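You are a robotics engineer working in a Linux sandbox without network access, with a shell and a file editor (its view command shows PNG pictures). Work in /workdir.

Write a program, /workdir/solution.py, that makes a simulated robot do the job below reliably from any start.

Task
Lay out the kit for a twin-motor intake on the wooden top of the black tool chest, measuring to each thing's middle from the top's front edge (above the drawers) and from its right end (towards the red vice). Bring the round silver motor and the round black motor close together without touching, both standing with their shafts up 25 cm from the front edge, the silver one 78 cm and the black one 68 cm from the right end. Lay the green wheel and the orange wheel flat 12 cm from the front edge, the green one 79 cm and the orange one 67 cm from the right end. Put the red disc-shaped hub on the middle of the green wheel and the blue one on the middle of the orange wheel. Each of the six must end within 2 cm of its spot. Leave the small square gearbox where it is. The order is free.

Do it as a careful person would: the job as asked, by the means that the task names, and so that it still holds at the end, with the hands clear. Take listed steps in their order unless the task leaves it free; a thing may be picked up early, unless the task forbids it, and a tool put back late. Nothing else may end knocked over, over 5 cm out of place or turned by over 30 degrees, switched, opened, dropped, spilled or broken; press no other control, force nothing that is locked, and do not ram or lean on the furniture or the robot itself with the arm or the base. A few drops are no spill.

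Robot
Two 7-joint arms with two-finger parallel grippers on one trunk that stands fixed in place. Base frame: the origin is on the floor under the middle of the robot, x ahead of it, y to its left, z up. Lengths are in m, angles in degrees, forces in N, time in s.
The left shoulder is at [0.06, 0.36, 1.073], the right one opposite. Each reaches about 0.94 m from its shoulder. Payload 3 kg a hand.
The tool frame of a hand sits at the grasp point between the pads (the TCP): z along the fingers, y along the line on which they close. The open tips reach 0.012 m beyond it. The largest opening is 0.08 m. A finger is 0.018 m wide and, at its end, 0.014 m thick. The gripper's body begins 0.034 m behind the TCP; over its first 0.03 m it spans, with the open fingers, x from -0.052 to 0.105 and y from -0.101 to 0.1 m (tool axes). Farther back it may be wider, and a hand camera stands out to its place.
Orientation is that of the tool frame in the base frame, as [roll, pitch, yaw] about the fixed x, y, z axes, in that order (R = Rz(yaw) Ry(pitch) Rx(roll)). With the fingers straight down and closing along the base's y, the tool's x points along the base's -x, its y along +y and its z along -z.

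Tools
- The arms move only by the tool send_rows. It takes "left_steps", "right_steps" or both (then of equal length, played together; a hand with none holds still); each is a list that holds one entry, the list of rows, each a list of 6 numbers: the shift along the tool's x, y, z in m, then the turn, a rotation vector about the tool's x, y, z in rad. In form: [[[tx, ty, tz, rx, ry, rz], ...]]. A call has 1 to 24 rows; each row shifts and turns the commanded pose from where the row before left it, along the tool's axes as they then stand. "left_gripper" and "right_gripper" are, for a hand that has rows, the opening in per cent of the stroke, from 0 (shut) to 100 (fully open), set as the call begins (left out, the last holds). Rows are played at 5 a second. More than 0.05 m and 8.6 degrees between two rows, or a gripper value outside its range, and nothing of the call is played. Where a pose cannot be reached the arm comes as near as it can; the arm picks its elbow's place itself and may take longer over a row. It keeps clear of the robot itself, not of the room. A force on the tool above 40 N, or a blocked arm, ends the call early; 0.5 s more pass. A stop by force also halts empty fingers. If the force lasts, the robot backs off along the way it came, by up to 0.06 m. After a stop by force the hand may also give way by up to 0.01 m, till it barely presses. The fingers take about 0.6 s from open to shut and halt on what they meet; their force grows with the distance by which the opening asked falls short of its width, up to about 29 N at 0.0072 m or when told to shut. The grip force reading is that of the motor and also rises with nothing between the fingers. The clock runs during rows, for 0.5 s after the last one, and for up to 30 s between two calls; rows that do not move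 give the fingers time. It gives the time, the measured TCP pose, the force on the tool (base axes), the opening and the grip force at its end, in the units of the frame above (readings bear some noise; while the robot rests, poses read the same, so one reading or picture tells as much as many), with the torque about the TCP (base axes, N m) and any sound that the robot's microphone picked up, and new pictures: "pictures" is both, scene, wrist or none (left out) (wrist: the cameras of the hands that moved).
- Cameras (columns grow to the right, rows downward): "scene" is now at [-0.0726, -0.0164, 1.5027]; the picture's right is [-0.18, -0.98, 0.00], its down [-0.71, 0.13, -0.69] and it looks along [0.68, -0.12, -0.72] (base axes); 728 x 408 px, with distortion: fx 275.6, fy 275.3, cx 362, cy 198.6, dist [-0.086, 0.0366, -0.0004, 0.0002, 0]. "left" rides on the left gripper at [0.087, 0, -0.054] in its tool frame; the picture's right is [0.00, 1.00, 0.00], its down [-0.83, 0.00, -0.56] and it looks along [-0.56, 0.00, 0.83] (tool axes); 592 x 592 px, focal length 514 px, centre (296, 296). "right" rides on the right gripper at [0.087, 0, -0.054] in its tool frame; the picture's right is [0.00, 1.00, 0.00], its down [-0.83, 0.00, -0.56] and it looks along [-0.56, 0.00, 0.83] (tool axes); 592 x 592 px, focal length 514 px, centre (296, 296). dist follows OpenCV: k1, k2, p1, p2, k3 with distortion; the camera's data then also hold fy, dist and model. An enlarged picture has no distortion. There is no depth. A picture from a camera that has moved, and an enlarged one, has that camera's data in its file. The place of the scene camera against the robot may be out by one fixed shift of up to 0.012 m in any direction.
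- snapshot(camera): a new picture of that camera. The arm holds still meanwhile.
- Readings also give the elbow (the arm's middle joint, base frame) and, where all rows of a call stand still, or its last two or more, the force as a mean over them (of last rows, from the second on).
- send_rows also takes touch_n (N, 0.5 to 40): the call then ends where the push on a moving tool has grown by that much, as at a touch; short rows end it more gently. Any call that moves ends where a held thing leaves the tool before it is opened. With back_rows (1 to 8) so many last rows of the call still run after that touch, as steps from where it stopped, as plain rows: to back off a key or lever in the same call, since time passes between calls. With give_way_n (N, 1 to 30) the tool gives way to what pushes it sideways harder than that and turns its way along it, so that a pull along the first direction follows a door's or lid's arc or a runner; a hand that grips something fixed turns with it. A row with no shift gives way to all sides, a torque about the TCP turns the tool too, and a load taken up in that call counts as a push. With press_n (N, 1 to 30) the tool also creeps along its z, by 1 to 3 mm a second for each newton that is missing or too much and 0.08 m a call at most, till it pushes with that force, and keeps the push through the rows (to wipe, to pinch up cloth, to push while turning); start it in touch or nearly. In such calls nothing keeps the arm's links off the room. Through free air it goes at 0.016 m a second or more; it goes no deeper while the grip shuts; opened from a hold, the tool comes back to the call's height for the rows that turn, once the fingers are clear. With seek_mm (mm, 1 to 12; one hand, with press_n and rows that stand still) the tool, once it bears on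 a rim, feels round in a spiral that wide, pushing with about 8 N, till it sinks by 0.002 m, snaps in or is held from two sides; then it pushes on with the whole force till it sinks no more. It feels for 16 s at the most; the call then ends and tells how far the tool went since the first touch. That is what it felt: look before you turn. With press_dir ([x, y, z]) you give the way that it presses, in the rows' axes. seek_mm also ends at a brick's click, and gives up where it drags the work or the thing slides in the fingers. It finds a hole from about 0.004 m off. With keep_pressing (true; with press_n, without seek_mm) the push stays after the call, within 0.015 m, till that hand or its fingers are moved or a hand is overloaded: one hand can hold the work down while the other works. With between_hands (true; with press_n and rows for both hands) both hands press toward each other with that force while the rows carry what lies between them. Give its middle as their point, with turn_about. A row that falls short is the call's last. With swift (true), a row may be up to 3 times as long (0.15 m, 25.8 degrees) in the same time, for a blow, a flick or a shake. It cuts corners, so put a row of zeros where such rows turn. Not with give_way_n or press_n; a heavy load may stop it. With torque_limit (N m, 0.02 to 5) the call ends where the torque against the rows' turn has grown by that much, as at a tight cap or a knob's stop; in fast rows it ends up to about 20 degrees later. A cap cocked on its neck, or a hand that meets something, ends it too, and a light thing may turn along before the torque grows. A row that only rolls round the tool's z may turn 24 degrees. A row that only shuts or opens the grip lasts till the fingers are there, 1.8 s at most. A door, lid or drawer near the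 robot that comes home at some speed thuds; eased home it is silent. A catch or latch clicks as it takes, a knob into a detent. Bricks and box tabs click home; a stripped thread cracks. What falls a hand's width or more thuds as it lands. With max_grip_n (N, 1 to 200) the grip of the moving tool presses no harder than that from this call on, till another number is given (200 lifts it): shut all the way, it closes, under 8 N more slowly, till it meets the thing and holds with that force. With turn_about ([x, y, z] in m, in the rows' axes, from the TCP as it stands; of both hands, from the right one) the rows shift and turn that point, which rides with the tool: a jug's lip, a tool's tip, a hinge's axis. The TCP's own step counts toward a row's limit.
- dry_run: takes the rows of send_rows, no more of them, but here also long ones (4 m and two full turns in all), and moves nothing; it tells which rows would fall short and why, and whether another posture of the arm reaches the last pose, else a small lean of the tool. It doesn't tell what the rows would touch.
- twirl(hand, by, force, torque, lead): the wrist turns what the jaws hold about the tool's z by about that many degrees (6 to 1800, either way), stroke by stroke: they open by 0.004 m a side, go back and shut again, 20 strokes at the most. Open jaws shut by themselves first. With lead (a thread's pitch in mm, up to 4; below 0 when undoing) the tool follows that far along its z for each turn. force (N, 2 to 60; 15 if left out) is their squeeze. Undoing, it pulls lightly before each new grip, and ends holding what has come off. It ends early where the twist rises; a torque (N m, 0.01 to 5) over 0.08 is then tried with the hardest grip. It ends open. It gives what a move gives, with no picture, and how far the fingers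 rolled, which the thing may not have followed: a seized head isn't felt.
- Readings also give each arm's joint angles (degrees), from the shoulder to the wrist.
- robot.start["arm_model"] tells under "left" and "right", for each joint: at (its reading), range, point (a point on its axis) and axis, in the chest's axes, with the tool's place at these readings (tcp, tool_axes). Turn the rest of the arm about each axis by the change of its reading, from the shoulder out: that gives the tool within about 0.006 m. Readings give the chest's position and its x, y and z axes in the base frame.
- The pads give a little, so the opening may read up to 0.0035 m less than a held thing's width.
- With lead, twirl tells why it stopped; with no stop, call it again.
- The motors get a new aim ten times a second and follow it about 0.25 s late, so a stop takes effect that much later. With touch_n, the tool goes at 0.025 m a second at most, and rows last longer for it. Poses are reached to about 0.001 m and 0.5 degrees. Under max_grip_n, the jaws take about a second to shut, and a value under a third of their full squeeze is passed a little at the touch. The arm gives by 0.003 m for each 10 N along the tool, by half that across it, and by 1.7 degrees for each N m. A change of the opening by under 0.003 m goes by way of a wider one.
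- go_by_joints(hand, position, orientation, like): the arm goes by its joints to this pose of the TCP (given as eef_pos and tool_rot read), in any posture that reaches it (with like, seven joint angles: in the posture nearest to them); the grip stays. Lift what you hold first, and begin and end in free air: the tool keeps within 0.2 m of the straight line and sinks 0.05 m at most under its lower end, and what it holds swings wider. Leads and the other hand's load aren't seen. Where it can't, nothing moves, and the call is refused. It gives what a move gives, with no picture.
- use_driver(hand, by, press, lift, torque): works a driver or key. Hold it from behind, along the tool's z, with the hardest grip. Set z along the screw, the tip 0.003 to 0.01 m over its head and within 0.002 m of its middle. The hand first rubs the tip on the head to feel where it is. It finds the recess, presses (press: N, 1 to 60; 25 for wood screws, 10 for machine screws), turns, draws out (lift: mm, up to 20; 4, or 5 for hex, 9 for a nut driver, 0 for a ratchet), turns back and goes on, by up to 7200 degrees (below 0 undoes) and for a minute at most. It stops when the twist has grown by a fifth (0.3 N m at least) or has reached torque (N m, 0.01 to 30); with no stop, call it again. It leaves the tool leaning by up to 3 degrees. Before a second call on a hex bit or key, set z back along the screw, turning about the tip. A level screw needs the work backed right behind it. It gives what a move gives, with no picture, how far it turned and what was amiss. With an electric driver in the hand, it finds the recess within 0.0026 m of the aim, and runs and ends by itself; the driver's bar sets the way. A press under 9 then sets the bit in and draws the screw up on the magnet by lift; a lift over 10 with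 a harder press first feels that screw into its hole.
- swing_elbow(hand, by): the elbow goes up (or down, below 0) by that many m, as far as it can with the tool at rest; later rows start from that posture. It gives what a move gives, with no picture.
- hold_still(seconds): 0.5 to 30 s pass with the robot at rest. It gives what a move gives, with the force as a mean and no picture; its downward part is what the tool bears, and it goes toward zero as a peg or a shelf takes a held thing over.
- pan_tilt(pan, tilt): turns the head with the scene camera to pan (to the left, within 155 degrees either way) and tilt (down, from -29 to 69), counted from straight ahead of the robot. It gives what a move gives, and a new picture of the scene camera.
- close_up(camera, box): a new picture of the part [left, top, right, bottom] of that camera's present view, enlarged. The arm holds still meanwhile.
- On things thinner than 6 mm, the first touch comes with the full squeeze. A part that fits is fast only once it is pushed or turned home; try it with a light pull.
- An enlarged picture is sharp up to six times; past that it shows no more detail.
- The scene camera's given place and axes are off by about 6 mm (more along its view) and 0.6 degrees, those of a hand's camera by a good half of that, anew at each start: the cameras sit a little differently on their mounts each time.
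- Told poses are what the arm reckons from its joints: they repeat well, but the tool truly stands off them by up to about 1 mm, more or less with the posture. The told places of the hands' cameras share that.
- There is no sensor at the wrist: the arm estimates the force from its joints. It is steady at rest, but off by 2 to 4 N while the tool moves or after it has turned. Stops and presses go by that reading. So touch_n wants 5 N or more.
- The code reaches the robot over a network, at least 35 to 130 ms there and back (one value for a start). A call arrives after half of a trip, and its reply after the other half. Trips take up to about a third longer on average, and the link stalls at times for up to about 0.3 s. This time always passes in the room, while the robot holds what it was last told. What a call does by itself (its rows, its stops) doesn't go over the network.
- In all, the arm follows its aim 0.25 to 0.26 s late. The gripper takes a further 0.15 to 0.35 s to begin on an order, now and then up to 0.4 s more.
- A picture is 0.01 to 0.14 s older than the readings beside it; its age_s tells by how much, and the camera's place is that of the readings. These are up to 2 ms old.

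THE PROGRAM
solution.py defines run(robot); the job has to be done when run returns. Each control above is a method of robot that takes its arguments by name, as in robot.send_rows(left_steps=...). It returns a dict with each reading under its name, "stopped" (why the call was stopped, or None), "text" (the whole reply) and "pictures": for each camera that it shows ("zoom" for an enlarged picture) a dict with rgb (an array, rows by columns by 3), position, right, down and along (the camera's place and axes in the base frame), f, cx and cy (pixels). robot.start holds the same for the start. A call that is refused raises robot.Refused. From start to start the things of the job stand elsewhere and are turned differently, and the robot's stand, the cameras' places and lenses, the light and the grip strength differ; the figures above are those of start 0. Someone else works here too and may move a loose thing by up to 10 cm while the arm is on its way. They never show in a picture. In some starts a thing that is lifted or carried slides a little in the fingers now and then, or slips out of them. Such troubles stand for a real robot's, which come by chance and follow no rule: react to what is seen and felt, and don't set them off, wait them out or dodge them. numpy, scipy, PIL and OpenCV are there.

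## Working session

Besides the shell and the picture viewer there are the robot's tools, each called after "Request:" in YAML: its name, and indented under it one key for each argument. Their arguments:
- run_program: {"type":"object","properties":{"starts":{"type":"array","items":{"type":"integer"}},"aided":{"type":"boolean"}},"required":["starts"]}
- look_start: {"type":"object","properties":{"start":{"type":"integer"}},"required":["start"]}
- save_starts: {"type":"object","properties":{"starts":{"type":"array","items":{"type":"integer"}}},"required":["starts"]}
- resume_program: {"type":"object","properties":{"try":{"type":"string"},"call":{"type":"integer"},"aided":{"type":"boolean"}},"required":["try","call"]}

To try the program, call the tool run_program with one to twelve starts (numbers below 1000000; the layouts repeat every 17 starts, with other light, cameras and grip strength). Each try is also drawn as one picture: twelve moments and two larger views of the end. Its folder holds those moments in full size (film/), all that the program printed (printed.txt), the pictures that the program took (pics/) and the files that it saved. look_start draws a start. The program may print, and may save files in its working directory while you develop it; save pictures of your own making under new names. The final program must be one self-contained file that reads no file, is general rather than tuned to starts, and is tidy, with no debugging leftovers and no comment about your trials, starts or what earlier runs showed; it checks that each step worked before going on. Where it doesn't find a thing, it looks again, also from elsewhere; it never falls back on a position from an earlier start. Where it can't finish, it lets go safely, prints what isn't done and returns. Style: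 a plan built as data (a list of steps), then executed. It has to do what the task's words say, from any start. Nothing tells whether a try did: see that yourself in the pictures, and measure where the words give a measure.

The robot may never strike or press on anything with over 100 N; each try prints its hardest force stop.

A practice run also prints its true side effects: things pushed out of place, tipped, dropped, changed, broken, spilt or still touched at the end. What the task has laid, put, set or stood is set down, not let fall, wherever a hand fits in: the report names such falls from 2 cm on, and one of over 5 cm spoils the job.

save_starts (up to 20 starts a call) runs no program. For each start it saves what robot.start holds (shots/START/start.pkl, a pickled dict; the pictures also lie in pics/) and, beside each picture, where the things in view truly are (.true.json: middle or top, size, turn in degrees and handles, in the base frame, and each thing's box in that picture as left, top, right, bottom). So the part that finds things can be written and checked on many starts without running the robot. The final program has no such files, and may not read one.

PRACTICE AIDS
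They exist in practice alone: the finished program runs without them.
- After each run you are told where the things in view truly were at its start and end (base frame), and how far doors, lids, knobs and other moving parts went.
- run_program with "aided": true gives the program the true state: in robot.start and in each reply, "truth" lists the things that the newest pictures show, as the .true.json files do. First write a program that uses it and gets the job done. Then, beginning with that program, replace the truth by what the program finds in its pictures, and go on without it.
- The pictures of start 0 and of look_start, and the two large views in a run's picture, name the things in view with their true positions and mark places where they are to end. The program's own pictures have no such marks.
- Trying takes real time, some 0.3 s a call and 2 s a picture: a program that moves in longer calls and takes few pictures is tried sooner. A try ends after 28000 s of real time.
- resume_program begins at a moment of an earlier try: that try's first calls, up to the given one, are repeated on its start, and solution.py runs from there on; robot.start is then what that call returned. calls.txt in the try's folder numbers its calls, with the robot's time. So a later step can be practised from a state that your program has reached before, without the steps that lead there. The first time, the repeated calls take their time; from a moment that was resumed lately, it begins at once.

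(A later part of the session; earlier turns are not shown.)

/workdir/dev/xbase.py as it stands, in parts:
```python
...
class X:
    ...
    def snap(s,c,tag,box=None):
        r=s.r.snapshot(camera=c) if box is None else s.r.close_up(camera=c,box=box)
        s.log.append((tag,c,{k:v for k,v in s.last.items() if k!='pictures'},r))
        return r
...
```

```bash
cd /workdir; grep "^go\|^grip\|^joints" runs/004_start0/printed.txt | cut -c1-190 | head -30; grep -A12 "time_s: 3[0-9]" runs/004_start0/printed.txt | grep -v "^right" | cut -c1-200| tail -22
cat > dev/mont.py <<'E'
import pickle,sys,cv2,numpy as np
def mont(ims,path,cols=4,size=440):
    rows=(len(ims)+cols-1)//cols
    out=np.zeros((rows*size,cols*size,3),np.uint8)
    for k,(t,im) in enumerate(ims):
        s=size/max(im.shape[:2]); im=cv2.resize(im,None,fx=s,fy=s,interpolation=cv2.INTER_AREA if s<1 else cv2.INTER_CUBIC)[:size,:size].copy()
        if im.ndim==2: im=cv2.cvtColor(im,cv2.COLOR_GRAY2RGB)
        cv2.putText(im,str(t),(4,16),0,0.55,(255,255,0),1,cv2.LINE_AA)
        out[(k//cols)*size:(k//cols)*size+im.shape[0],(k%cols)*size:(k%cols)*size+im.shape[1]]=im
    cv2.imwrite(path,out[...,::-1])
if __name__=='__main__':
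    log=pickle.load(open(sys.argv[1],'rb'))
    mont([(t,list(r['pictures'].values())[0]['rgb']) for t,c,l,r in log],'pics/m.png',5,380)
E
python3 dev/mont.py runs/004_start0/log.pkl
```

```text
joints left t 5.5 [0.4997, 0.4497, 1.2502] [179.6, -34.0, 11.8] F [1.2, -0.5, 0.5] gap 0.0801 0.0 q [-7.6, -38.7, -3.2, 140.6, -3.2, 44.1, -177.5] None
joints right t 10.7 [0.4999, -0.4502, 1.2498] [-179.9, -33.8, -11.6] F [-0.9, 5.5, -2.0] gap 0.0801 0.0 q [-8.3, -38.5, -2.7, 140.4, -2.8, 44.3, -177.9] None
go err 0.0021 left t 13.9 [0.8495, 0.1696, 1.1331] [-179.6, -33.8, -13.7] F [-0.4, -0.7, 2.5] gap 0.0801 0.1 q [5.9, 31.6, 10.1, 77.4, -8.5, 37.9, -175.5] None
go err 0.0011 left t 16.3 [0.75, 0.1564, 1.1352] [179.9, -34.2, -16.6] F [1.7, -0.6, 0.2] gap 0.0801 0.0 q [3.4, 13.5, 13.9, 104.5, -5.6, 28.3, -176.6] None
go err 0.0011 left t 18.5 [0.7482, 0.1565, 1.0556] [179.9, -34.0, -16.6] F [1.4, -1.0, 1.9] gap 0.0801 0.0 q [4.1, 18.3, 12.7, 109.9, -9.3, 18.4, -173.7] None
go err 0.0010 left t 19.8 [0.7487, 0.1551, 1.1348] [179.9, -33.8, -16.1] F [1.0, 1.2, -2.1] gap 0.0801 0.0 q [2.6, 13.4, 14.8, 104.5, -6.8, 28.8, -175.1] None
go err 0.0011 left t 21.2 [0.6328, 0.2545, 1.1345] [180.0, -34.0, -10.5] F [1.0, -0.9, -1.2] gap 0.0801 0.1 q [-1.5, -10.1, 11.9, 133.1, 5.0, 22.8, -183.7] None
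go err 0.0003 left t 22.6 [0.6323, 0.2541, 1.0549] [-179.9, -33.9, -10.6] F [0.5, -0.2, -1.1] gap 0.0801 0.0 q [-1.5, -3.2, 12.2, 138.5, 2.2, 10.8, -181.7] None
go err 0.0007 left t 24.2 [0.6313, 0.2539, 1.1351] [-179.9, -34.0, -10.5] F [2.3, 0.7, -1.7] gap 0.0801 0.1 q [-0.4, -10.3, 10.9, 133.2, 4.3, 22.9, -183.0] None
go err 0.0007 left t 26.2 [0.85, 0.1684, 1.1354] [-179.9, -38.1, -13.7] F [1.0, -0.2, 0.4] gap 0.0801 0.1 q [4.4, 30.1, 11.6, 81.5, -10.1, 31.0, -174.3] None
go err 0.0007 left t 27.3 [0.8498, 0.169, 1.0907] [-179.9, -38.3, -13.7] F [0.8, 0.6, -0.7] gap 0.0801 0.1 q [4.3, 32.1, 11.2, 85.2, -11.4, 25.3, -173.2] None
go err 0.0007 left t 30.0 [0.8499, 0.1693, 1.0444] [-179.9, -37.7, -13.7] F [0.4, -0.7, 0.5] gap 0.0801 0.1 q [4.6, 35.0, 10.5, 87.1, -12.8, 21.0, -172.0] None
go err 0.0004 left t 31.1 [0.8502, 0.1692, 1.0547] [-179.9, -37.6, -13.7] F [1.8, -0.9, -1.3] gap 0.0801 0.1 q [4.4, 34.3, 10.9, 86.6, -12.7, 22.2, -172.2] None
grip left t 32.8 [0.8502, 0.169, 1.0555] [179.6, -38.2, -13.4] F [2.0, -0.7, -0.1] gap 0.0592 28.8 q [4.1, 34.3, 11.2, 86.9, -12.4, 21.5, -172.3] None
go err 0.0009 left t 34.2 [0.8504, 0.1693, 1.0843] [-179.8, -37.9, -13.8] F [1.3, 0.7, -5.6] gap 0.0592 28.9 q [5.5, 32.4, 9.7, 85.2, -10.3, 25.1, -173.9] None
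go err 0.0014 left t 37.6 [0.7908, 0.0601, 1.0862] [180.0, -38.1, -22.2] F [1.4, -0.6, -2.9] gap 0.0592 28.9 q [10.6, 28.2, 13.4, 92.3, -13.3, 22.4, -171.4] None
go err 0.0107 left t 40.6 [0.7892, 0.0597, 1.0557] [179.8, -38.1, -22.1] F [1.8, 0.9, -4.3] gap 0.0592 28.9 q [10.8, 30.0, 12.9, 94.1, -14.6, 18.9, -170.2] stopped in row 11 (left hand): the
grip left t 41.8 [0.7892, 0.0596, 1.0559] [179.8, -38.2, -22.1] F [2.2, 1.1, -0.3] gap 0.0801 0.0 q [10.8, 30.0, 12.9, 94.0, -14.6, 18.9, -170.2] None
go err 0.0006 left t 42.8 [0.7903, 0.06, 1.1345] [-179.7, -37.4, -22.4] F [1.8, 0.1, -0.5] gap 0.0801 0.1 q [9.0, 26.0, 15.8, 88.3, -12.8, 29.6, -172.3] None
go err 0.0007 left t 44.6 [0.7494, 0.1558, 1.1344] [179.7, -20.5, -16.6] F [1.4, -0.5, -1.1] gap 0.0801 0.1 q [2.0, 18.4, 16.7, 91.8, -6.6, 50.1, -176.3] None
go err 0.0006 left t 46.0 [0.7485, 0.156, 1.0404] [-179.8, -19.8, -16.8] F [1.2, -0.3, -0.2] gap 0.0801 0.0 q [2.3, 22.6, 15.9, 99.5, -9.5, 39.1, -174.4] None
go err 0.0094 left t 49.0 [0.7492, 0.1562, 1.0094] [-180.0, -19.9, -16.3] F [-0.7, 1.6, -1.0] gap 0.0801 0.1 q [2.5, 24.9, 15.5, 101.0, -10.7, 35.4, -173.1] stopped in row 11 (left hand): th
go err 0.0004 left t 49.8 [0.7491, 0.1563, 1.0123] [-179.9, -20.0, -16.3] F [0.0, 0.3, -2.4] gap 0.0801 0.0 q [2.5, 24.6, 15.5, 100.9, -10.7, 35.6, -173.1] None
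grip left t 51.7 [0.7491, 0.1563, 1.0123] [-179.9, -20.0, -16.3] F [0.1, 1.0, -1.3] gap 0.0752 29.1 q [2.5, 24.6, 15.5, 100.9, -10.7, 35.7, -173.1] None
go err 0.0003 left t 53.1 [0.7491, 0.1563, 1.0401] [180.0, -19.9, -16.8] F [0.6, -0.2, -3.1] gap 0.0752 29.1 q [1.8, 22.8, 16.4, 99.4, -9.7, 39.0, -174.4] None
go err 0.0007 left t 55.1 [0.6607, 0.0701, 1.0401] [179.8, -20.1, -25.5] F [-0.8, 0.7, -2.2] gap 0.0752 28.9 q [4.8, 14.3, 21.9, 112.2, -8.8, 34.6, -174.0] None
go err 0.0074 left t 57.7 [0.6594, 0.0696, 1.0124] [179.9, -20.1, -25.6] F [1.6, -1.2, 0.5] gap 0.0752 28.8 q [5.2, 16.4, 21.4, 113.9, -10.6, 31.1, -172.7] stopped in row 9 (left hand): the 
grip left t 58.7 [0.6594, 0.0696, 1.0123] [179.8, -20.1, -25.6] F [1.7, -0.6, 0.4] gap 0.0801 0.1 q [5.2, 16.4, 21.4, 113.9, -10.6, 31.1, -172.7] None
go err 0.0003 left t 60.4 [0.6598, 0.0702, 1.095] [-179.7, -20.0, -26.2] F [0.1, -0.9, -0.9] gap 0.0801 0.0 q [3.7, 10.7, 23.3, 108.5, -6.7, 41.8, -176.0] None
go err 0.0010 left t 62.0 [0.6311, 0.2539, 1.0947] [179.7, -0.3, -10.5] F [-0.4, 0.1, -0.6] gap 0.0801 0.0 q [-5.5, 4.8, 16.4, 109.4, -1.1, 65.8, -179.2] None
--
time_s: 32.8
left_eef_pos: [0.8502, 0.169, 1.0555]
left_tool_rot: [179.6, -38.2, -13.4]
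left_force: [2.0, -0.7, -0.1]
left_mean force: [1.94, -0.57, -0.19]
left_wrist_torque: [-0.1, 0.05, -0.18]
left_finger_gap: 0.0592
left_grasp_force: 28.8
left_joint angles: [4.1, 34.3, 11.2, 86.9, -12.4, 21.5, -172.3]
left_elbow: [0.3029, 0.327, 1.289]
--
time_s: 35.3
left_eef_pos: [0.8502, 0.169, 1.0845]
left_tool_rot: [-179.8, -37.9, -13.8]
left_force: [1.2, 0.4, -5.2]
left_mean force: [1.12, 0.23, -5.37]
left_wrist_torque: [-0.03, 0.06, -0.36]
left_finger_gap: 0.0592
left_grasp_force: 29.4
left_joint angles: [5.5, 32.4, 9.8, 85.3, -10.3, 25.0, -173.9]
left_elbow: [0.296, 0.3228, 1.296]
```

View /workdir/pics/m.png

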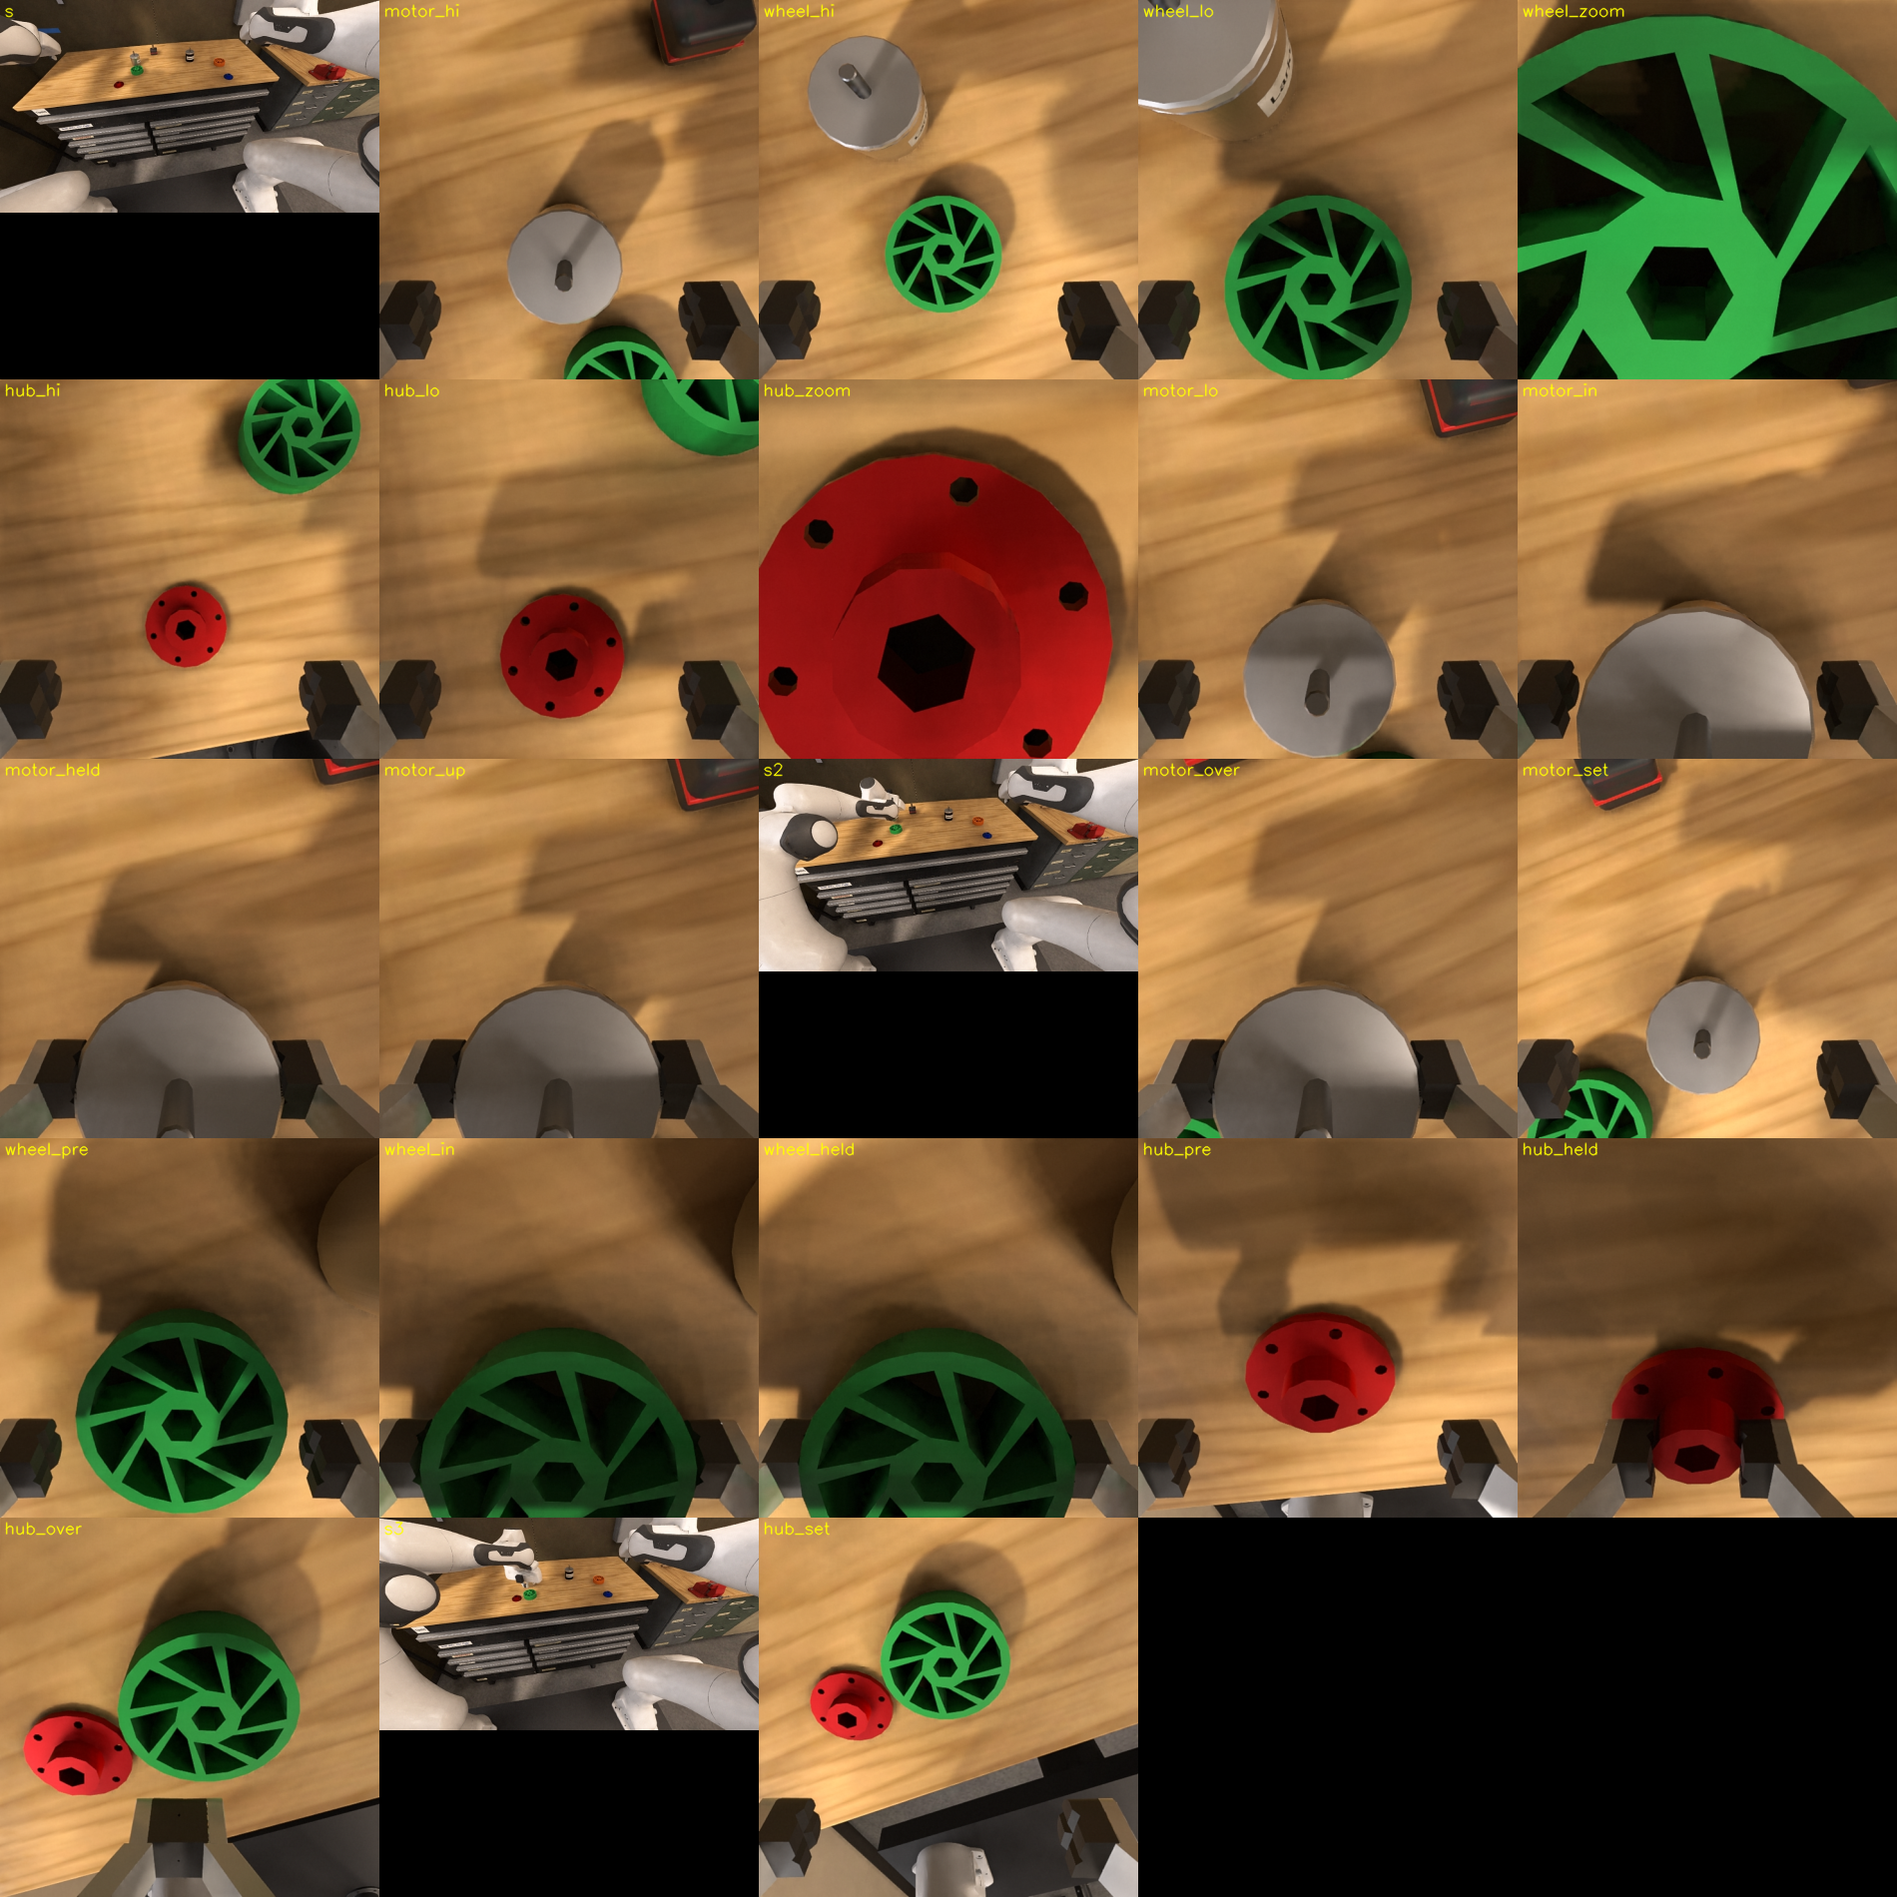

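```bash
cd /workdir; df -h . | tail -1; python3 - <<'E'
import pickle,numpy as np
from scipy.spatial.transform import Rotation as Rot
np.set_printoptions(precision=4,suppress=True)
log=pickle.load(open('runs/004_start0/log.pkl','rb'))
def show(t,c,l,p):
    R=Rot.from_euler('xyz',l[c+'_tool_rot'],degrees=True).as_matrix()
    print(t,c,R.T@(p['position']-l[c+'_eef_pos']),R.T@p['along'],R.T@p['right'],p['age_s'])
for t,c,l,r in log[:14]:
    if c!='scene': show(t,c,l,list(r['pictures'].values())[0])
for i in range(4):
    s=pickle.load(open(f'shots/{i}/start.pkl','rb'))
    for c in('left','right'): show(i,c,s,s['pictures'][c])
E
```

```text
/dev/vda        252G  1.5G   80G   2% /
motor_hi left [ 0.0876 -0.0013 -0.0534] [-0.561   0.      0.8279] [-0.0008  1.     -0.0006] 0.049
wheel_hi left [ 0.0878 -0.0008 -0.0531] [-0.5625 -0.0001  0.8268] [-0.0018  1.     -0.001 ] 0.02
wheel_lo left [ 0.0875 -0.0003 -0.0524] [-0.563  -0.0003  0.8265] [-0.0011  1.     -0.0003] 0.019
wheel_zoom left [ 0.0875 -0.0004 -0.0527] [-0.5627 -0.0005  0.8267] [-0.0011  1.     -0.0001] 0.025
hub_hi left [ 0.0876 -0.0009 -0.054 ] [-0.5631 -0.0013  0.8264] [-0.0015  1.      0.0005] 0.051
hub_lo left [ 0.0878 -0.0006 -0.0533] [-0.5629 -0.0009  0.8265] [-0.0019  1.      0.    ] 0.045
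hub_zoom left [ 0.0878 -0.0007 -0.0534] [-0.5631 -0.0009  0.8264] [-0.0017  1.     -0.    ] 0.038
motor_lo left [ 0.0877 -0.001  -0.0531] [-0.5629 -0.0012  0.8265] [-0.0017  0.9999  0.0004] 0.027
motor_in left [ 0.0877 -0.0009 -0.0534] [-0.5622 -0.0008  0.827 ] [-0.0011  0.9999  0.0003] 0.029
motor_held left [ 0.0875 -0.0007 -0.0533] [-0.5629 -0.0009  0.8265] [-0.0013  1.      0.0001] 0.035
motor_up left [ 0.0876 -0.0008 -0.0534] [-0.5617 -0.002   0.8274] [-0.0016  1.      0.0012] 0.025
motor_over left [ 0.0872 -0.0017 -0.0531] [-0.5621  0.002   0.8271] [-0.0007  1.     -0.0027] 0.033
0 left [ 0.0853  0.0006 -0.054 ] [-0.5622  0.0002  0.827 ] [-0.001   1.     -0.0008] 0.036
0 right [ 0.0867 -0.0004 -0.054 ] [-0.5621  0.0004  0.8271] [-0.001   1.     -0.0011] 0.021
1 left [ 0.0865 -0.0007 -0.0533] [-0.5626 -0.0006  0.8267] [0.0005 1.     0.001 ] 0.092
1 right [ 0.0869  0.0002 -0.0539] [-0.5619 -0.      0.8272] [0.0006 1.     0.0004] 0.078
2 left [ 0.087   0.0007 -0.053 ] [-0.5633 -0.0002  0.8262] [-0.001   1.     -0.0005] 0.03
2 right [ 0.0864 -0.0001 -0.0538] [-0.5627 -0.0004  0.8267] [-0.0012  1.     -0.0003] 0.04
3 left [ 0.0868  0.0006 -0.0541] [-0.5622  0.0014  0.8269] [ 0.0018  1.     -0.0005] 0.038
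3 right [ 0.0864 -0.0002 -0.0537] [-0.5631  0.      0.8264] [0.0011 1.     0.0006] 0.039
```

Request:
save_starts:
  starts: [20,21,22,23,24,25,26,27,28,29,30,31,32,33,34,35,36,37,38,39]

```text
shots/20: start.pkl, pics/000_scene.true.json, pics/000_right.true.json, pics/000_left.true.json
shots/21: start.pkl, pics/000_scene.true.json, pics/000_right.true.json, pics/000_left.true.json
shots/22: start.pkl, pics/000_scene.true.json, pics/000_right.true.json, pics/000_left.true.json
shots/23: start.pkl, pics/000_scene.true.json, pics/000_right.true.json, pics/000_left.true.json
shots/24: start.pkl, pics/000_scene.true.json, pics/000_right.true.json, pics/000_left.true.json
shots/25: start.pkl, pics/000_scene.true.json, pics/000_right.true.json, pics/000_left.true.json
shots/26: start.pkl, pics/000_scene.true.json, pics/000_right.true.json, pics/000_left.true.json
shots/27: start.pkl, pics/000_scene.true.json, pics/000_right.true.json, pics/000_left.true.json
shots/28: start.pkl, pics/000_scene.true.json, pics/000_right.true.json, pics/000_left.true.json
shots/29: start.pkl, pics/000_scene.true.json, pics/000_right.true.json, pics/000_left.true.json
shots/30: start.pkl, pics/000_scene.true.json, pics/000_right.true.json, pics/000_left.true.json
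shots/31: start.pkl, pics/000_scene.true.json, pics/000_right.true.json, pics/000_left.true.json
shots/32: start.pkl, pics/000_scene.true.json, pics/000_right.true.json, pics/000_left.true.json
shots/33: start.pkl, pics/000_scene.true.json, pics/000_right.true.json, pics/000_left.true.json
shots/34: start.pkl, pics/000_scene.true.json, pics/000_right.true.json, pics/000_left.true.json
shots/35: start.pkl, pics/000_scene.true.json, pics/000_right.true.json, pics/000_left.true.json
shots/36: start.pkl, pics/000_scene.true.json, pics/000_right.true.json, pics/000_left.true.json
shots/37: start.pkl, pics/000_scene.true.json, pics/000_right.true.json, pics/000_left.true.json
shots/38: start.pkl, pics/000_scene.true.json, pics/000_right.true.json, pics/000_left.true.json
shots/39: start.pkl, pics/000_scene.true.json, pics/000_right.true.json, pics/000_left.true.json
```

Request:
save_starts:
  starts: [40,41,42,43,44,45,46,47,48,49,50,51,52,53,54,55,56,57,58,59]

```text
shots/40: start.pkl, pics/000_scene.true.json, pics/000_right.true.json, pics/000_left.true.json
shots/41: start.pkl, pics/000_scene.true.json, pics/000_right.true.json, pics/000_left.true.json
shots/42: start.pkl, pics/000_scene.true.json, pics/000_right.true.json, pics/000_left.true.json
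shots/43: start.pkl, pics/000_scene.true.json, pics/000_right.true.json, pics/000_left.true.json
shots/44: start.pkl, pics/000_scene.true.json, pics/000_right.true.json, pics/000_left.true.json
shots/45: start.pkl, pics/000_scene.true.json, pics/000_right.true.json, pics/000_left.true.json
shots/46: start.pkl, pics/000_scene.true.json, pics/000_right.true.json, pics/000_left.true.json
shots/47: start.pkl, pics/000_scene.true.json, pics/000_right.true.json, pics/000_left.true.json
shots/48: start.pkl, pics/000_scene.true.json, pics/000_right.true.json, pics/000_left.true.json
shots/49: start.pkl, pics/000_scene.true.json, pics/000_right.true.json, pics/000_left.true.json
shots/50: start.pkl, pics/000_scene.true.json, pics/000_right.true.json, pics/000_left.true.json
shots/51: start.pkl, pics/000_scene.true.json, pics/000_right.true.json, pics/000_left.true.json
shots/52: start.pkl, pics/000_scene.true.json, pics/000_right.true.json, pics/000_left.true.json
shots/53: start.pkl, pics/000_scene.true.json, pics/000_right.true.json, pics/000_left.true.json
shots/54: start.pkl, pics/000_scene.true.json, pics/000_right.true.json, pics/000_left.true.json
shots/55: start.pkl, pics/000_scene.true.json, pics/000_right.true.json, pics/000_left.true.json
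shots/56: start.pkl, pics/000_scene.true.json, pics/000_right.true.json, pics/000_left.true.json
shots/57: start.pkl, pics/000_scene.true.json, pics/000_right.true.json, pics/000_left.true.json
shots/58: start.pkl, pics/000_scene.true.json, pics/000_right.true.json, pics/000_left.true.json
shots/59: start.pkl, pics/000_scene.true.json, pics/000_right.true.json, pics/000_left.true.json
```

Request:
save_starts:
  starts: [60,61,62,63,64,65,66,67,68,69,70,71,72,73,74,75,76,77,78,95]

```text
shots/60: start.pkl, pics/000_scene.true.json, pics/000_right.true.json, pics/000_left.true.json
shots/61: start.pkl, pics/000_scene.true.json, pics/000_right.true.json, pics/000_left.true.json
shots/62: start.pkl, pics/000_scene.true.json, pics/000_right.true.json, pics/000_left.true.json
shots/63: start.pkl, pics/000_scene.true.json, pics/000_right.true.json, pics/000_left.true.json
shots/64: start.pkl, pics/000_scene.true.json, pics/000_right.true.json, pics/000_left.true.json
shots/65: start.pkl, pics/000_scene.true.json, pics/000_right.true.json, pics/000_left.true.json
shots/66: start.pkl, pics/000_scene.true.json, pics/000_right.true.json, pics/000_left.true.json
shots/67: start.pkl, pics/000_scene.true.json, pics/000_right.true.json, pics/000_left.true.json
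shots/68: start.pkl, pics/000_scene.true.json, pics/000_right.true.json, pics/000_left.true.json
shots/69: start.pkl, pics/000_scene.true.json, pics/000_right.true.json, pics/000_left.true.json
shots/70: start.pkl, pics/000_scene.true.json, pics/000_right.true.json, pics/000_left.true.json
shots/71: start.pkl, pics/000_scene.true.json, pics/000_right.true.json, pics/000_left.true.json
shots/72: start.pkl, pics/000_scene.true.json, pics/000_right.true.json, pics/000_left.true.json
shots/73: start.pkl, pics/000_scene.true.json, pics/000_right.true.json, pics/000_left.true.json
shots/74: start.pkl, pics/000_scene.true.json, pics/000_right.true.json, pics/000_left.true.json
shots/75: start.pkl, pics/000_scene.true.json, pics/000_right.true.json, pics/000_left.true.json
shots/76: start.pkl, pics/000_scene.true.json, pics/000_right.true.json, pics/000_left.true.json
shots/77: start.pkl, pics/000_scene.true.json, pics/000_right.true.json, pics/000_left.true.json
shots/78: start.pkl, pics/000_scene.true.json, pics/000_right.true.json, pics/000_left.true.json
shots/95: start.pkl, pics/000_scene.true.json, pics/000_right.true.json, pics/000_left.true.json
```

```bash
cd /workdir; cat > dev/colstat.py <<'E'
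import pickle,json,numpy as np,cv2,glob,os
np.set_printoptions(precision=2,suppress=True,linewidth=200)
def proj(p,X):
    c=(X-p['position'])@np.column_stack([p['right'],p['down'],p['along']])
    return np.stack([p['cx']+p['f']*c[...,0]/c[...,2],p['cy']+p['f']*c[...,1]/c[...,2]],-1)
names=['silver','black','green','orange','red','blue']
D={n:[] for n in names+['wood','woodall']}
a=np.linspace(0,2*np.pi,60,endpoint=False)
for d in glob.glob('shots/*'):
    s=pickle.load(open(d+'/start.pkl','rb'))
    T=[t for t in json.load(open(d+'/pics/000_scene.true.json'))['things'] if t['name'] in('motor','intake wheel','wheel hub')]
    for c in('left','right'):
        p=s['pictures'][c]; im=cv2.GaussianBlur(p['rgb'].astype(np.float32),(0,0),1.0)
        L=np.log(im+6)
        F=np.dstack([L[...,0]-L[...,1],L[...,2]-L[...,1],L[...,1]])
        w=(F[...,0]>0.03)&(F[...,0]<0.6)&(F[...,1]<-0.2)&(F[...,1]>-1)&(im[...,1]>35)
        w0=np.median(F[w],0); D['wood'].append(w0)
        for n,t in zip(names,T):
            r,z={'motor':(0.02,0.07),'intake wheel':(0.0355,0.025),'wheel hub':(0.018,0.004)}[t['name']]
            X=np.c_[t['centre'][0]+r*np.cos(a),t['centre'][1]+r*np.sin(a),0*a+0.995+z]
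            uv=proj(p,X).astype(int)
            if uv.min()<0 or uv.max()>591 or (uv[:,1].max()>410 and (uv[:,0].min()<140 or uv[:,0].max()>452)): continue
            f=F[uv[:,1],uv[:,0]]-w0
            if n=='green': f=f[f[:,0]<np.percentile(f[:,0],40)]
            if n=='orange': f=f[f[:,0]>np.percentile(f[:,0],60)]
            D[n].append(np.median(f,0))
        top=[t for t in json.load(open(d+'/pics/000_scene.true.json'))['things'] if 'top' in t][0]
        if top['yaw']!=-90: continue
        X=np.random.rand(4000,3)*[0.58,1.4,0]+np.array(top['top'])-[0.29,0.7,0]
        uv=proj(p,X).astype(int); ok=(uv.min(1)>=0)&(uv[:,0]<592)&(uv[:,1]<400)
        for t in json.load(open(d+f'/pics/000_{c}.true.json'))['things']:
            if 'box' in t and 'top' not in t:
                b=t['box']; ok&=~((uv[:,0]>b[0]-5)&(uv[:,0]<b[2]+5)&(uv[:,1]>b[1]-5)&(uv[:,1]<b[3]+5))
        D['woodall']+=list(F[uv[ok,1],uv[ok,0]]-w0)
for n,v in D.items():
    v=np.array(v); print(n,len(v)); print(np.percentile(v,[0,0.1,5,50,95,99.9,100],axis=0).T)
E
python3 dev/colstat.py
python3 - <<'E'
import pickle,numpy as np,cv2,sys
sys.path.insert(0,'dev'); from mont import mont
log=pickle.load(open('runs/004_start0/log.pkl','rb'))
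for t,c,l,r in log:
    if t in('motor_hi','motor_lo','motor_set','hub_hi','hub_lo','wheel_hi','wheel_lo'):
        p=r['pictures'][c]; L=np.log(cv2.GaussianBlur(p['rgb'].astype(np.float32),(0,0),0.7)+6)
        a,b=L[...,0]-L[...,1],L[...,2]-L[...,1]
        m={'mot':(a-b<0.55)&(L[...,1]>4),'hub':a>0.8,'whe':a<-0.25}[t[:3]]
        cs=cv2.findContours(m.astype(np.uint8),cv2.RETR_EXTERNAL,cv2.CHAIN_APPROX_NONE)[0]
        e=cv2.fitEllipse(max(cs,key=cv2.contourArea))
        print(t,np.round(e[0],1),np.round(e[1],1),'cam h',round(p['position'][2]-0.995,4),'d/h',round((np.mean(e[1])+1)/p['f'],4))
ims=[]
for i in range(20,68):
    s=pickle.load(open(f'shots/{i}/start.pkl','rb')); ims.append((i,s['pictures']['left']['rgb']))
mont(ims,'pics/m.png',8,220)
E
```

```text
silver 47
[[-0.25 -0.25 -0.23 -0.21 -0.18 -0.09 -0.09]
 [ 0.21  0.21  0.36  0.39  0.43  0.44  0.44]
 [-0.61 -0.61 -0.43 -0.23 -0.12 -0.06 -0.06]]
black 64
[[-0.24 -0.24 -0.23 -0.21 -0.1  -0.01 -0.01]
 [ 0.04  0.04  0.26  0.38  0.41  0.43  0.43]
 [-0.56 -0.55 -0.41 -0.28 -0.15  0.02  0.02]]
green 54
[[-1.52 -1.52 -1.47 -1.35 -1.26 -1.23 -1.23]
 [-0.36 -0.36 -0.35 -0.3  -0.26 -0.25 -0.25]
 [-0.95 -0.94 -0.57 -0.09  0.14  0.43  0.44]]
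orange 49
[[ 0.47  0.47  0.48  0.55  0.62  0.63  0.63]
 [-0.96 -0.96 -0.83 -0.65 -0.51 -0.33 -0.32]
 [-1.6  -1.58 -1.2  -0.58 -0.21 -0.17 -0.17]]
red 65
[[ 1.6   1.6   1.63  1.74  1.83  1.86  1.86]
 [ 0.28  0.28  0.3   0.36  0.45  0.47  0.47]
 [-2.61 -2.6  -2.39 -2.16 -1.88 -1.82 -1.82]]
blue 63
[[-1.49 -1.49 -1.42 -1.34 -1.22 -1.05 -1.05]
 [ 1.41  1.41  1.43  1.48  1.57  1.63  1.63]
 [-1.67 -1.66 -1.59 -1.25 -1.07 -1.02 -1.02]]
wood 160
[[ 0.16  0.16  0.2   0.27  0.33  0.34  0.34]
 [-0.57 -0.57 -0.54 -0.46 -0.38 -0.34 -0.34]
 [ 4.49  4.5   4.57  4.78  4.98  5.2   5.2 ]]
woodall 52482
[[-0.14 -0.06 -0.03 -0.    0.04  0.08  0.18]
 [-0.23 -0.12 -0.06 -0.    0.04  0.08  0.11]
 [-0.91 -0.72 -0.29  0.02  0.21  0.52  0.62]]
motor_hi [288.6 416.6] [177.9 179.3] cam h 0.2312 d/h 0.3497
wheel_hi [287.8 395.8] [180.8 182.5] cam h 0.2335 d/h 0.3557
wheel_lo [280.2 449.6] [289.7 291.2] cam h 0.153 d/h 0.5675
hub_hi [289.8 384.9] [125.5 126.2] cam h 0.2333 d/h 0.247
hub_lo [284.8 431.5] [191.6 192.3] cam h 0.1531 d/h 0.3757
motor_lo [282.4 469.5] [235.6 241.1] cam h 0.1917 d/h 0.466
motor_set [288.9 434.3] [176.9 179.5] cam h 0.2353 d/h 0.3489
```

View /workdir/pics/m.png

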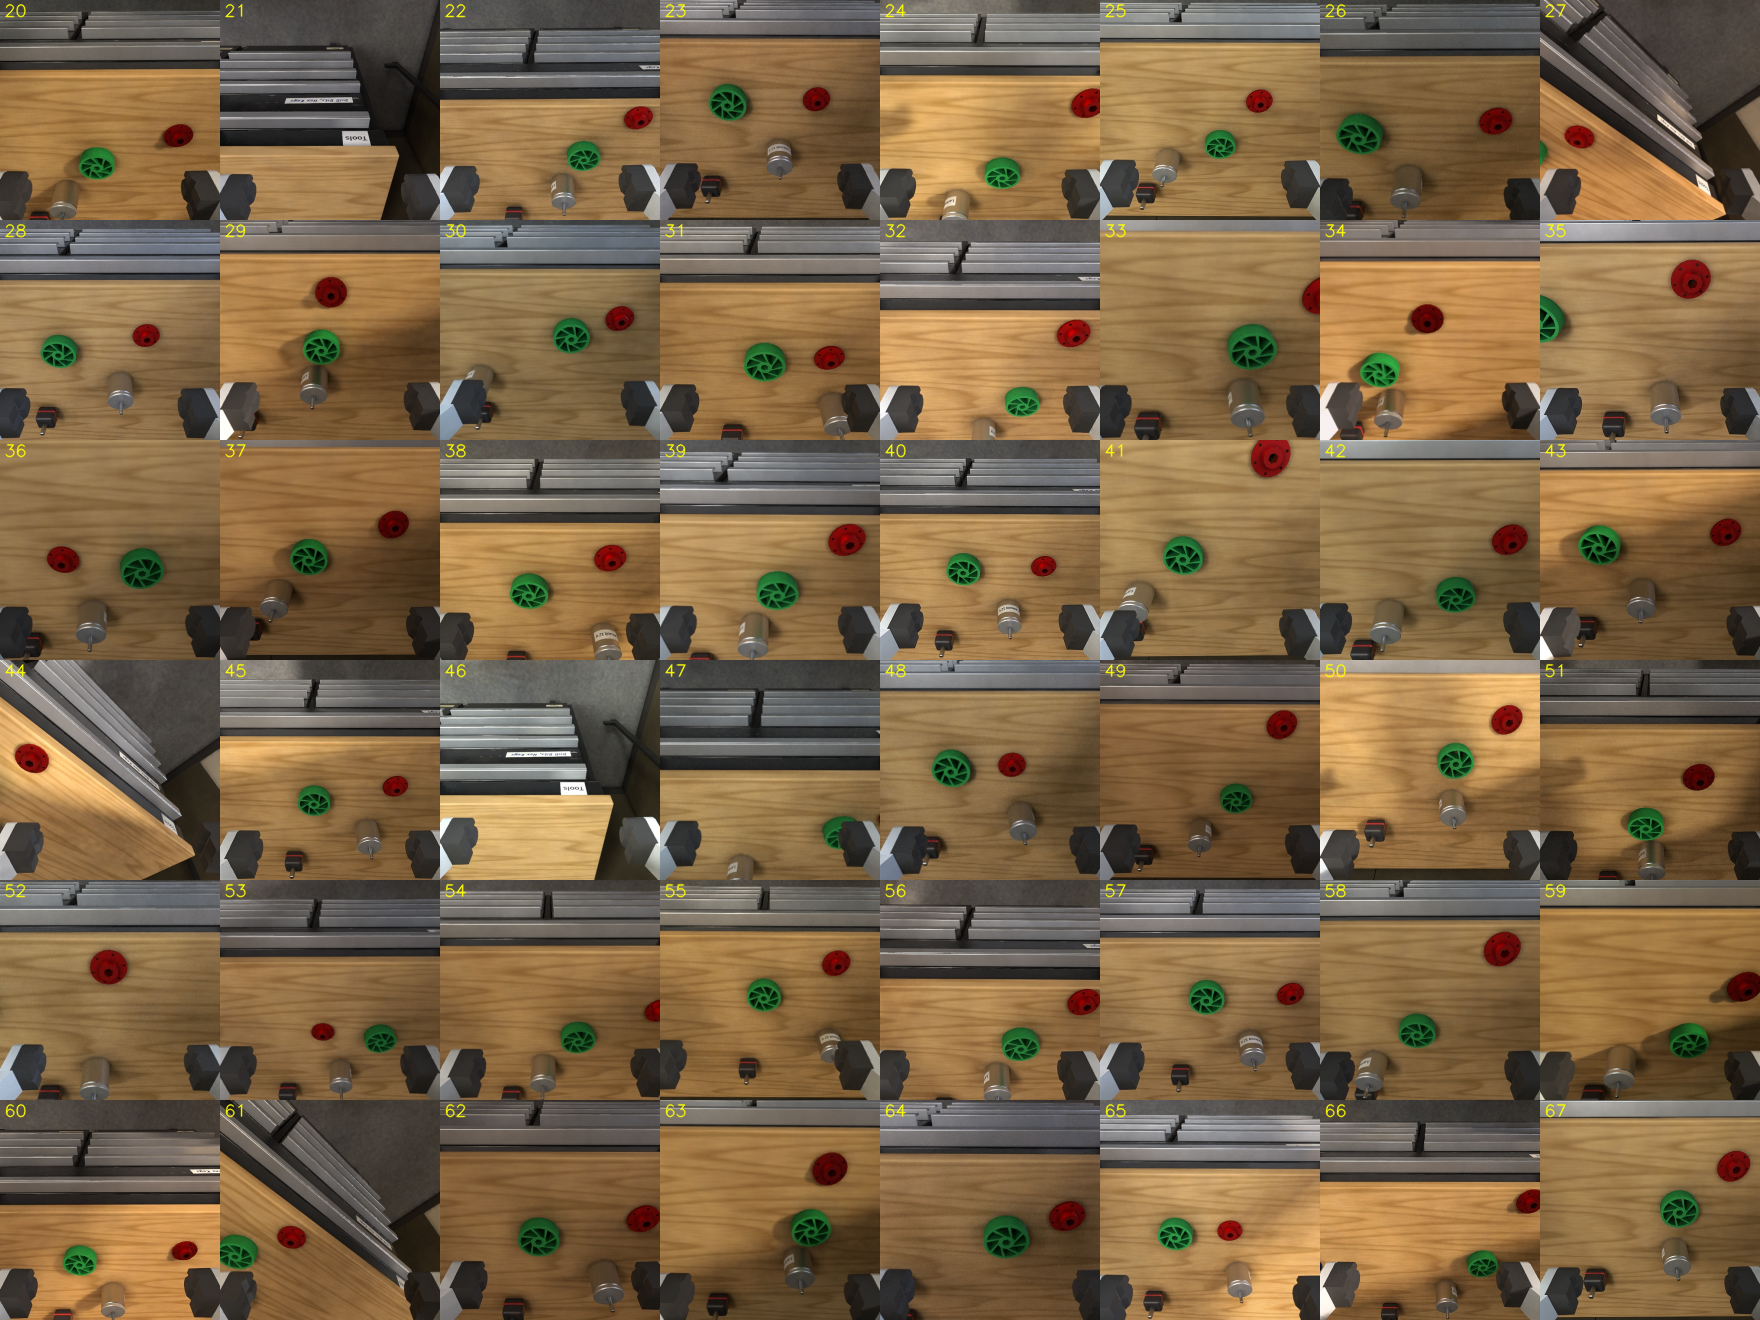

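```bash
cd /workdir; python3 - <<'E'
import pickle,glob,numpy as np,json
np.set_printoptions(precision=2,suppress=True,linewidth=200)
A=[]
for d in sorted(glob.glob('shots/*'),key=lambda s:int(s[6:])):
    s=pickle.load(open(d+'/start.pkl','rb'))
    v=s['left_eef_pos']+s['right_eef_pos']+s['head pan, tilt']+[s['left_finger_gap'],s['right_finger_gap'],s['pictures']['scene']['f']]
    A.append(v)
    if abs(v[1])>0.45 or abs(v[4])>0.45 or abs(v[6])>20: print(d,np.array(v),s['left_joint angles'],s['right_joint angles'],s['left_tool_rot'],s['right_tool_rot'])
print(np.min(A,0),np.max(A,0))
E
```

```text
shots/10 [  0.48  -0.02   1.21   0.38  -0.41   1.23 -22.8   25.5    0.08   0.08 324.8 ] [37.8, 1.1, 3.9, 97.0, 0.0, 81.9, 41.8] [-1.9, -41.6, -4.4, 132.3, -2.9, 89.2, -5.1] [-180.0, -0.1, -179.9] [-180.0, 0.0, 180.0]
shots/21 [  0.34   0.67   1.21   0.47  -0.12   1.27   1.4   33.9    0.08   0.08 313.7 ] [-45.9, -25.4, -1.6, 124.7, -0.7, 80.5, -47.2] [19.2, -14.9, 9.2, 105.6, 2.4, 89.1, 28.1] [179.9, 0.1, 180.0] [-180.0, 0.0, -180.0]
shots/27 [  0.48  -0.03   1.22   0.36  -0.41   1.29 -23.9   41.7    0.08   0.08 328.4 ] [38.4, 3.4, 4.7, 91.9, -0.3, 84.7, 43.1] [1.4, -42.7, -6.4, 124.5, -4.4, 98.0, -3.9] [180.0, 0.0, 180.0] [180.0, 0.0, -180.0]
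shots/44 [  0.56  -0.03   1.23   0.32  -0.46   1.27 -36.    39.3    0.08   0.08 304.4 ] [34.7, 15.1, 4.2, 74.7, -1.1, 90.1, 38.7] [-7.2, -48.0, -7.9, 130.4, -5.9, 97.3, -13.2] [180.0, 0.0, -179.9] [-180.0, 0.0, -180.0]
shots/46 [  0.34   0.68   1.23   0.52  -0.17   1.27  -1.5   31.5    0.08   0.08 303.5 ] [-46.3, -24.9, -1.7, 120.9, -0.9, 84.1, -47.9] [13.6, -11.4, 7.6, 102.1, 1.5, 89.2, 21.0] [179.9, -0.1, 179.9] [180.0, 0.0, -180.0]
shots/61 [  0.47  -0.1    1.23   0.33  -0.49   1.23 -30.9   41.6    0.08   0.08 357.9 ] [44.5, 11.4, 3.7, 80.1, -0.7, 88.6, 48.1] [-15.9, -46.5, -5.6, 134.9, -4.1, 91.5, -19.9] [180.0, 0.0, 179.9] [180.0, 0.0, -180.0]
shots/70 [  0.48   0.7    1.22   0.54  -0.29   1.29   4.1   42.6    0.08   0.08 340.7 ] [-8.3, -4.3, -29.9, 100.8, -2.1, 83.0, -37.8] [5.0, -12.1, 2.8, 100.1, 0.6, 91.9, 7.8] [-180.0, 0.0, -180.0] [180.0, 0.0, -180.0]
shots/74 [  0.35   0.67   1.21   0.59  -0.19   1.25  14.4   32.1    0.08   0.08 272.1 ] [-45.0, -25.3, -1.7, 124.4, -0.6, 80.9, -46.3] [13.4, 0.1, 4.8, 91.9, 0.0, 88.0, 18.2] [-179.9, 0.1, -179.9] [-180.0, 0.0, -180.0]
shots/78 [  0.48  -0.07   1.26   0.41  -0.56   1.25 -22.1   41.9    0.08   0.08 300.6 ] [36.4, 8.9, 10.3, 79.9, -1.6, 91.4, 46.5] [-25.8, -27.5, -3.0, 120.7, -1.4, 86.7, -28.3] [180.0, 0.0, -180.0] [-180.0, 0.0, 179.9]
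shots/95 [  0.48  -0.07   1.26   0.37  -0.47   1.25 -29.8   24.1    0.08   0.08 274.2 ] [42.6, 9.5, 3.8, 79.0, -0.6, 91.6, 46.3] [-10.9, -41.2, -6.1, 130.1, -4.0, 90.8, -15.5] [-180.0, 0.0, 180.0] [-180.0, 0.0, 180.0]
[  0.34  -0.1    1.2    0.32  -0.56   1.2  -36.    18.6    0.08   0.08 266.8 ] [  0.64   0.7    1.31   0.66  -0.11   1.3   16.8   46.     0.08   0.08 371.7 ]
```

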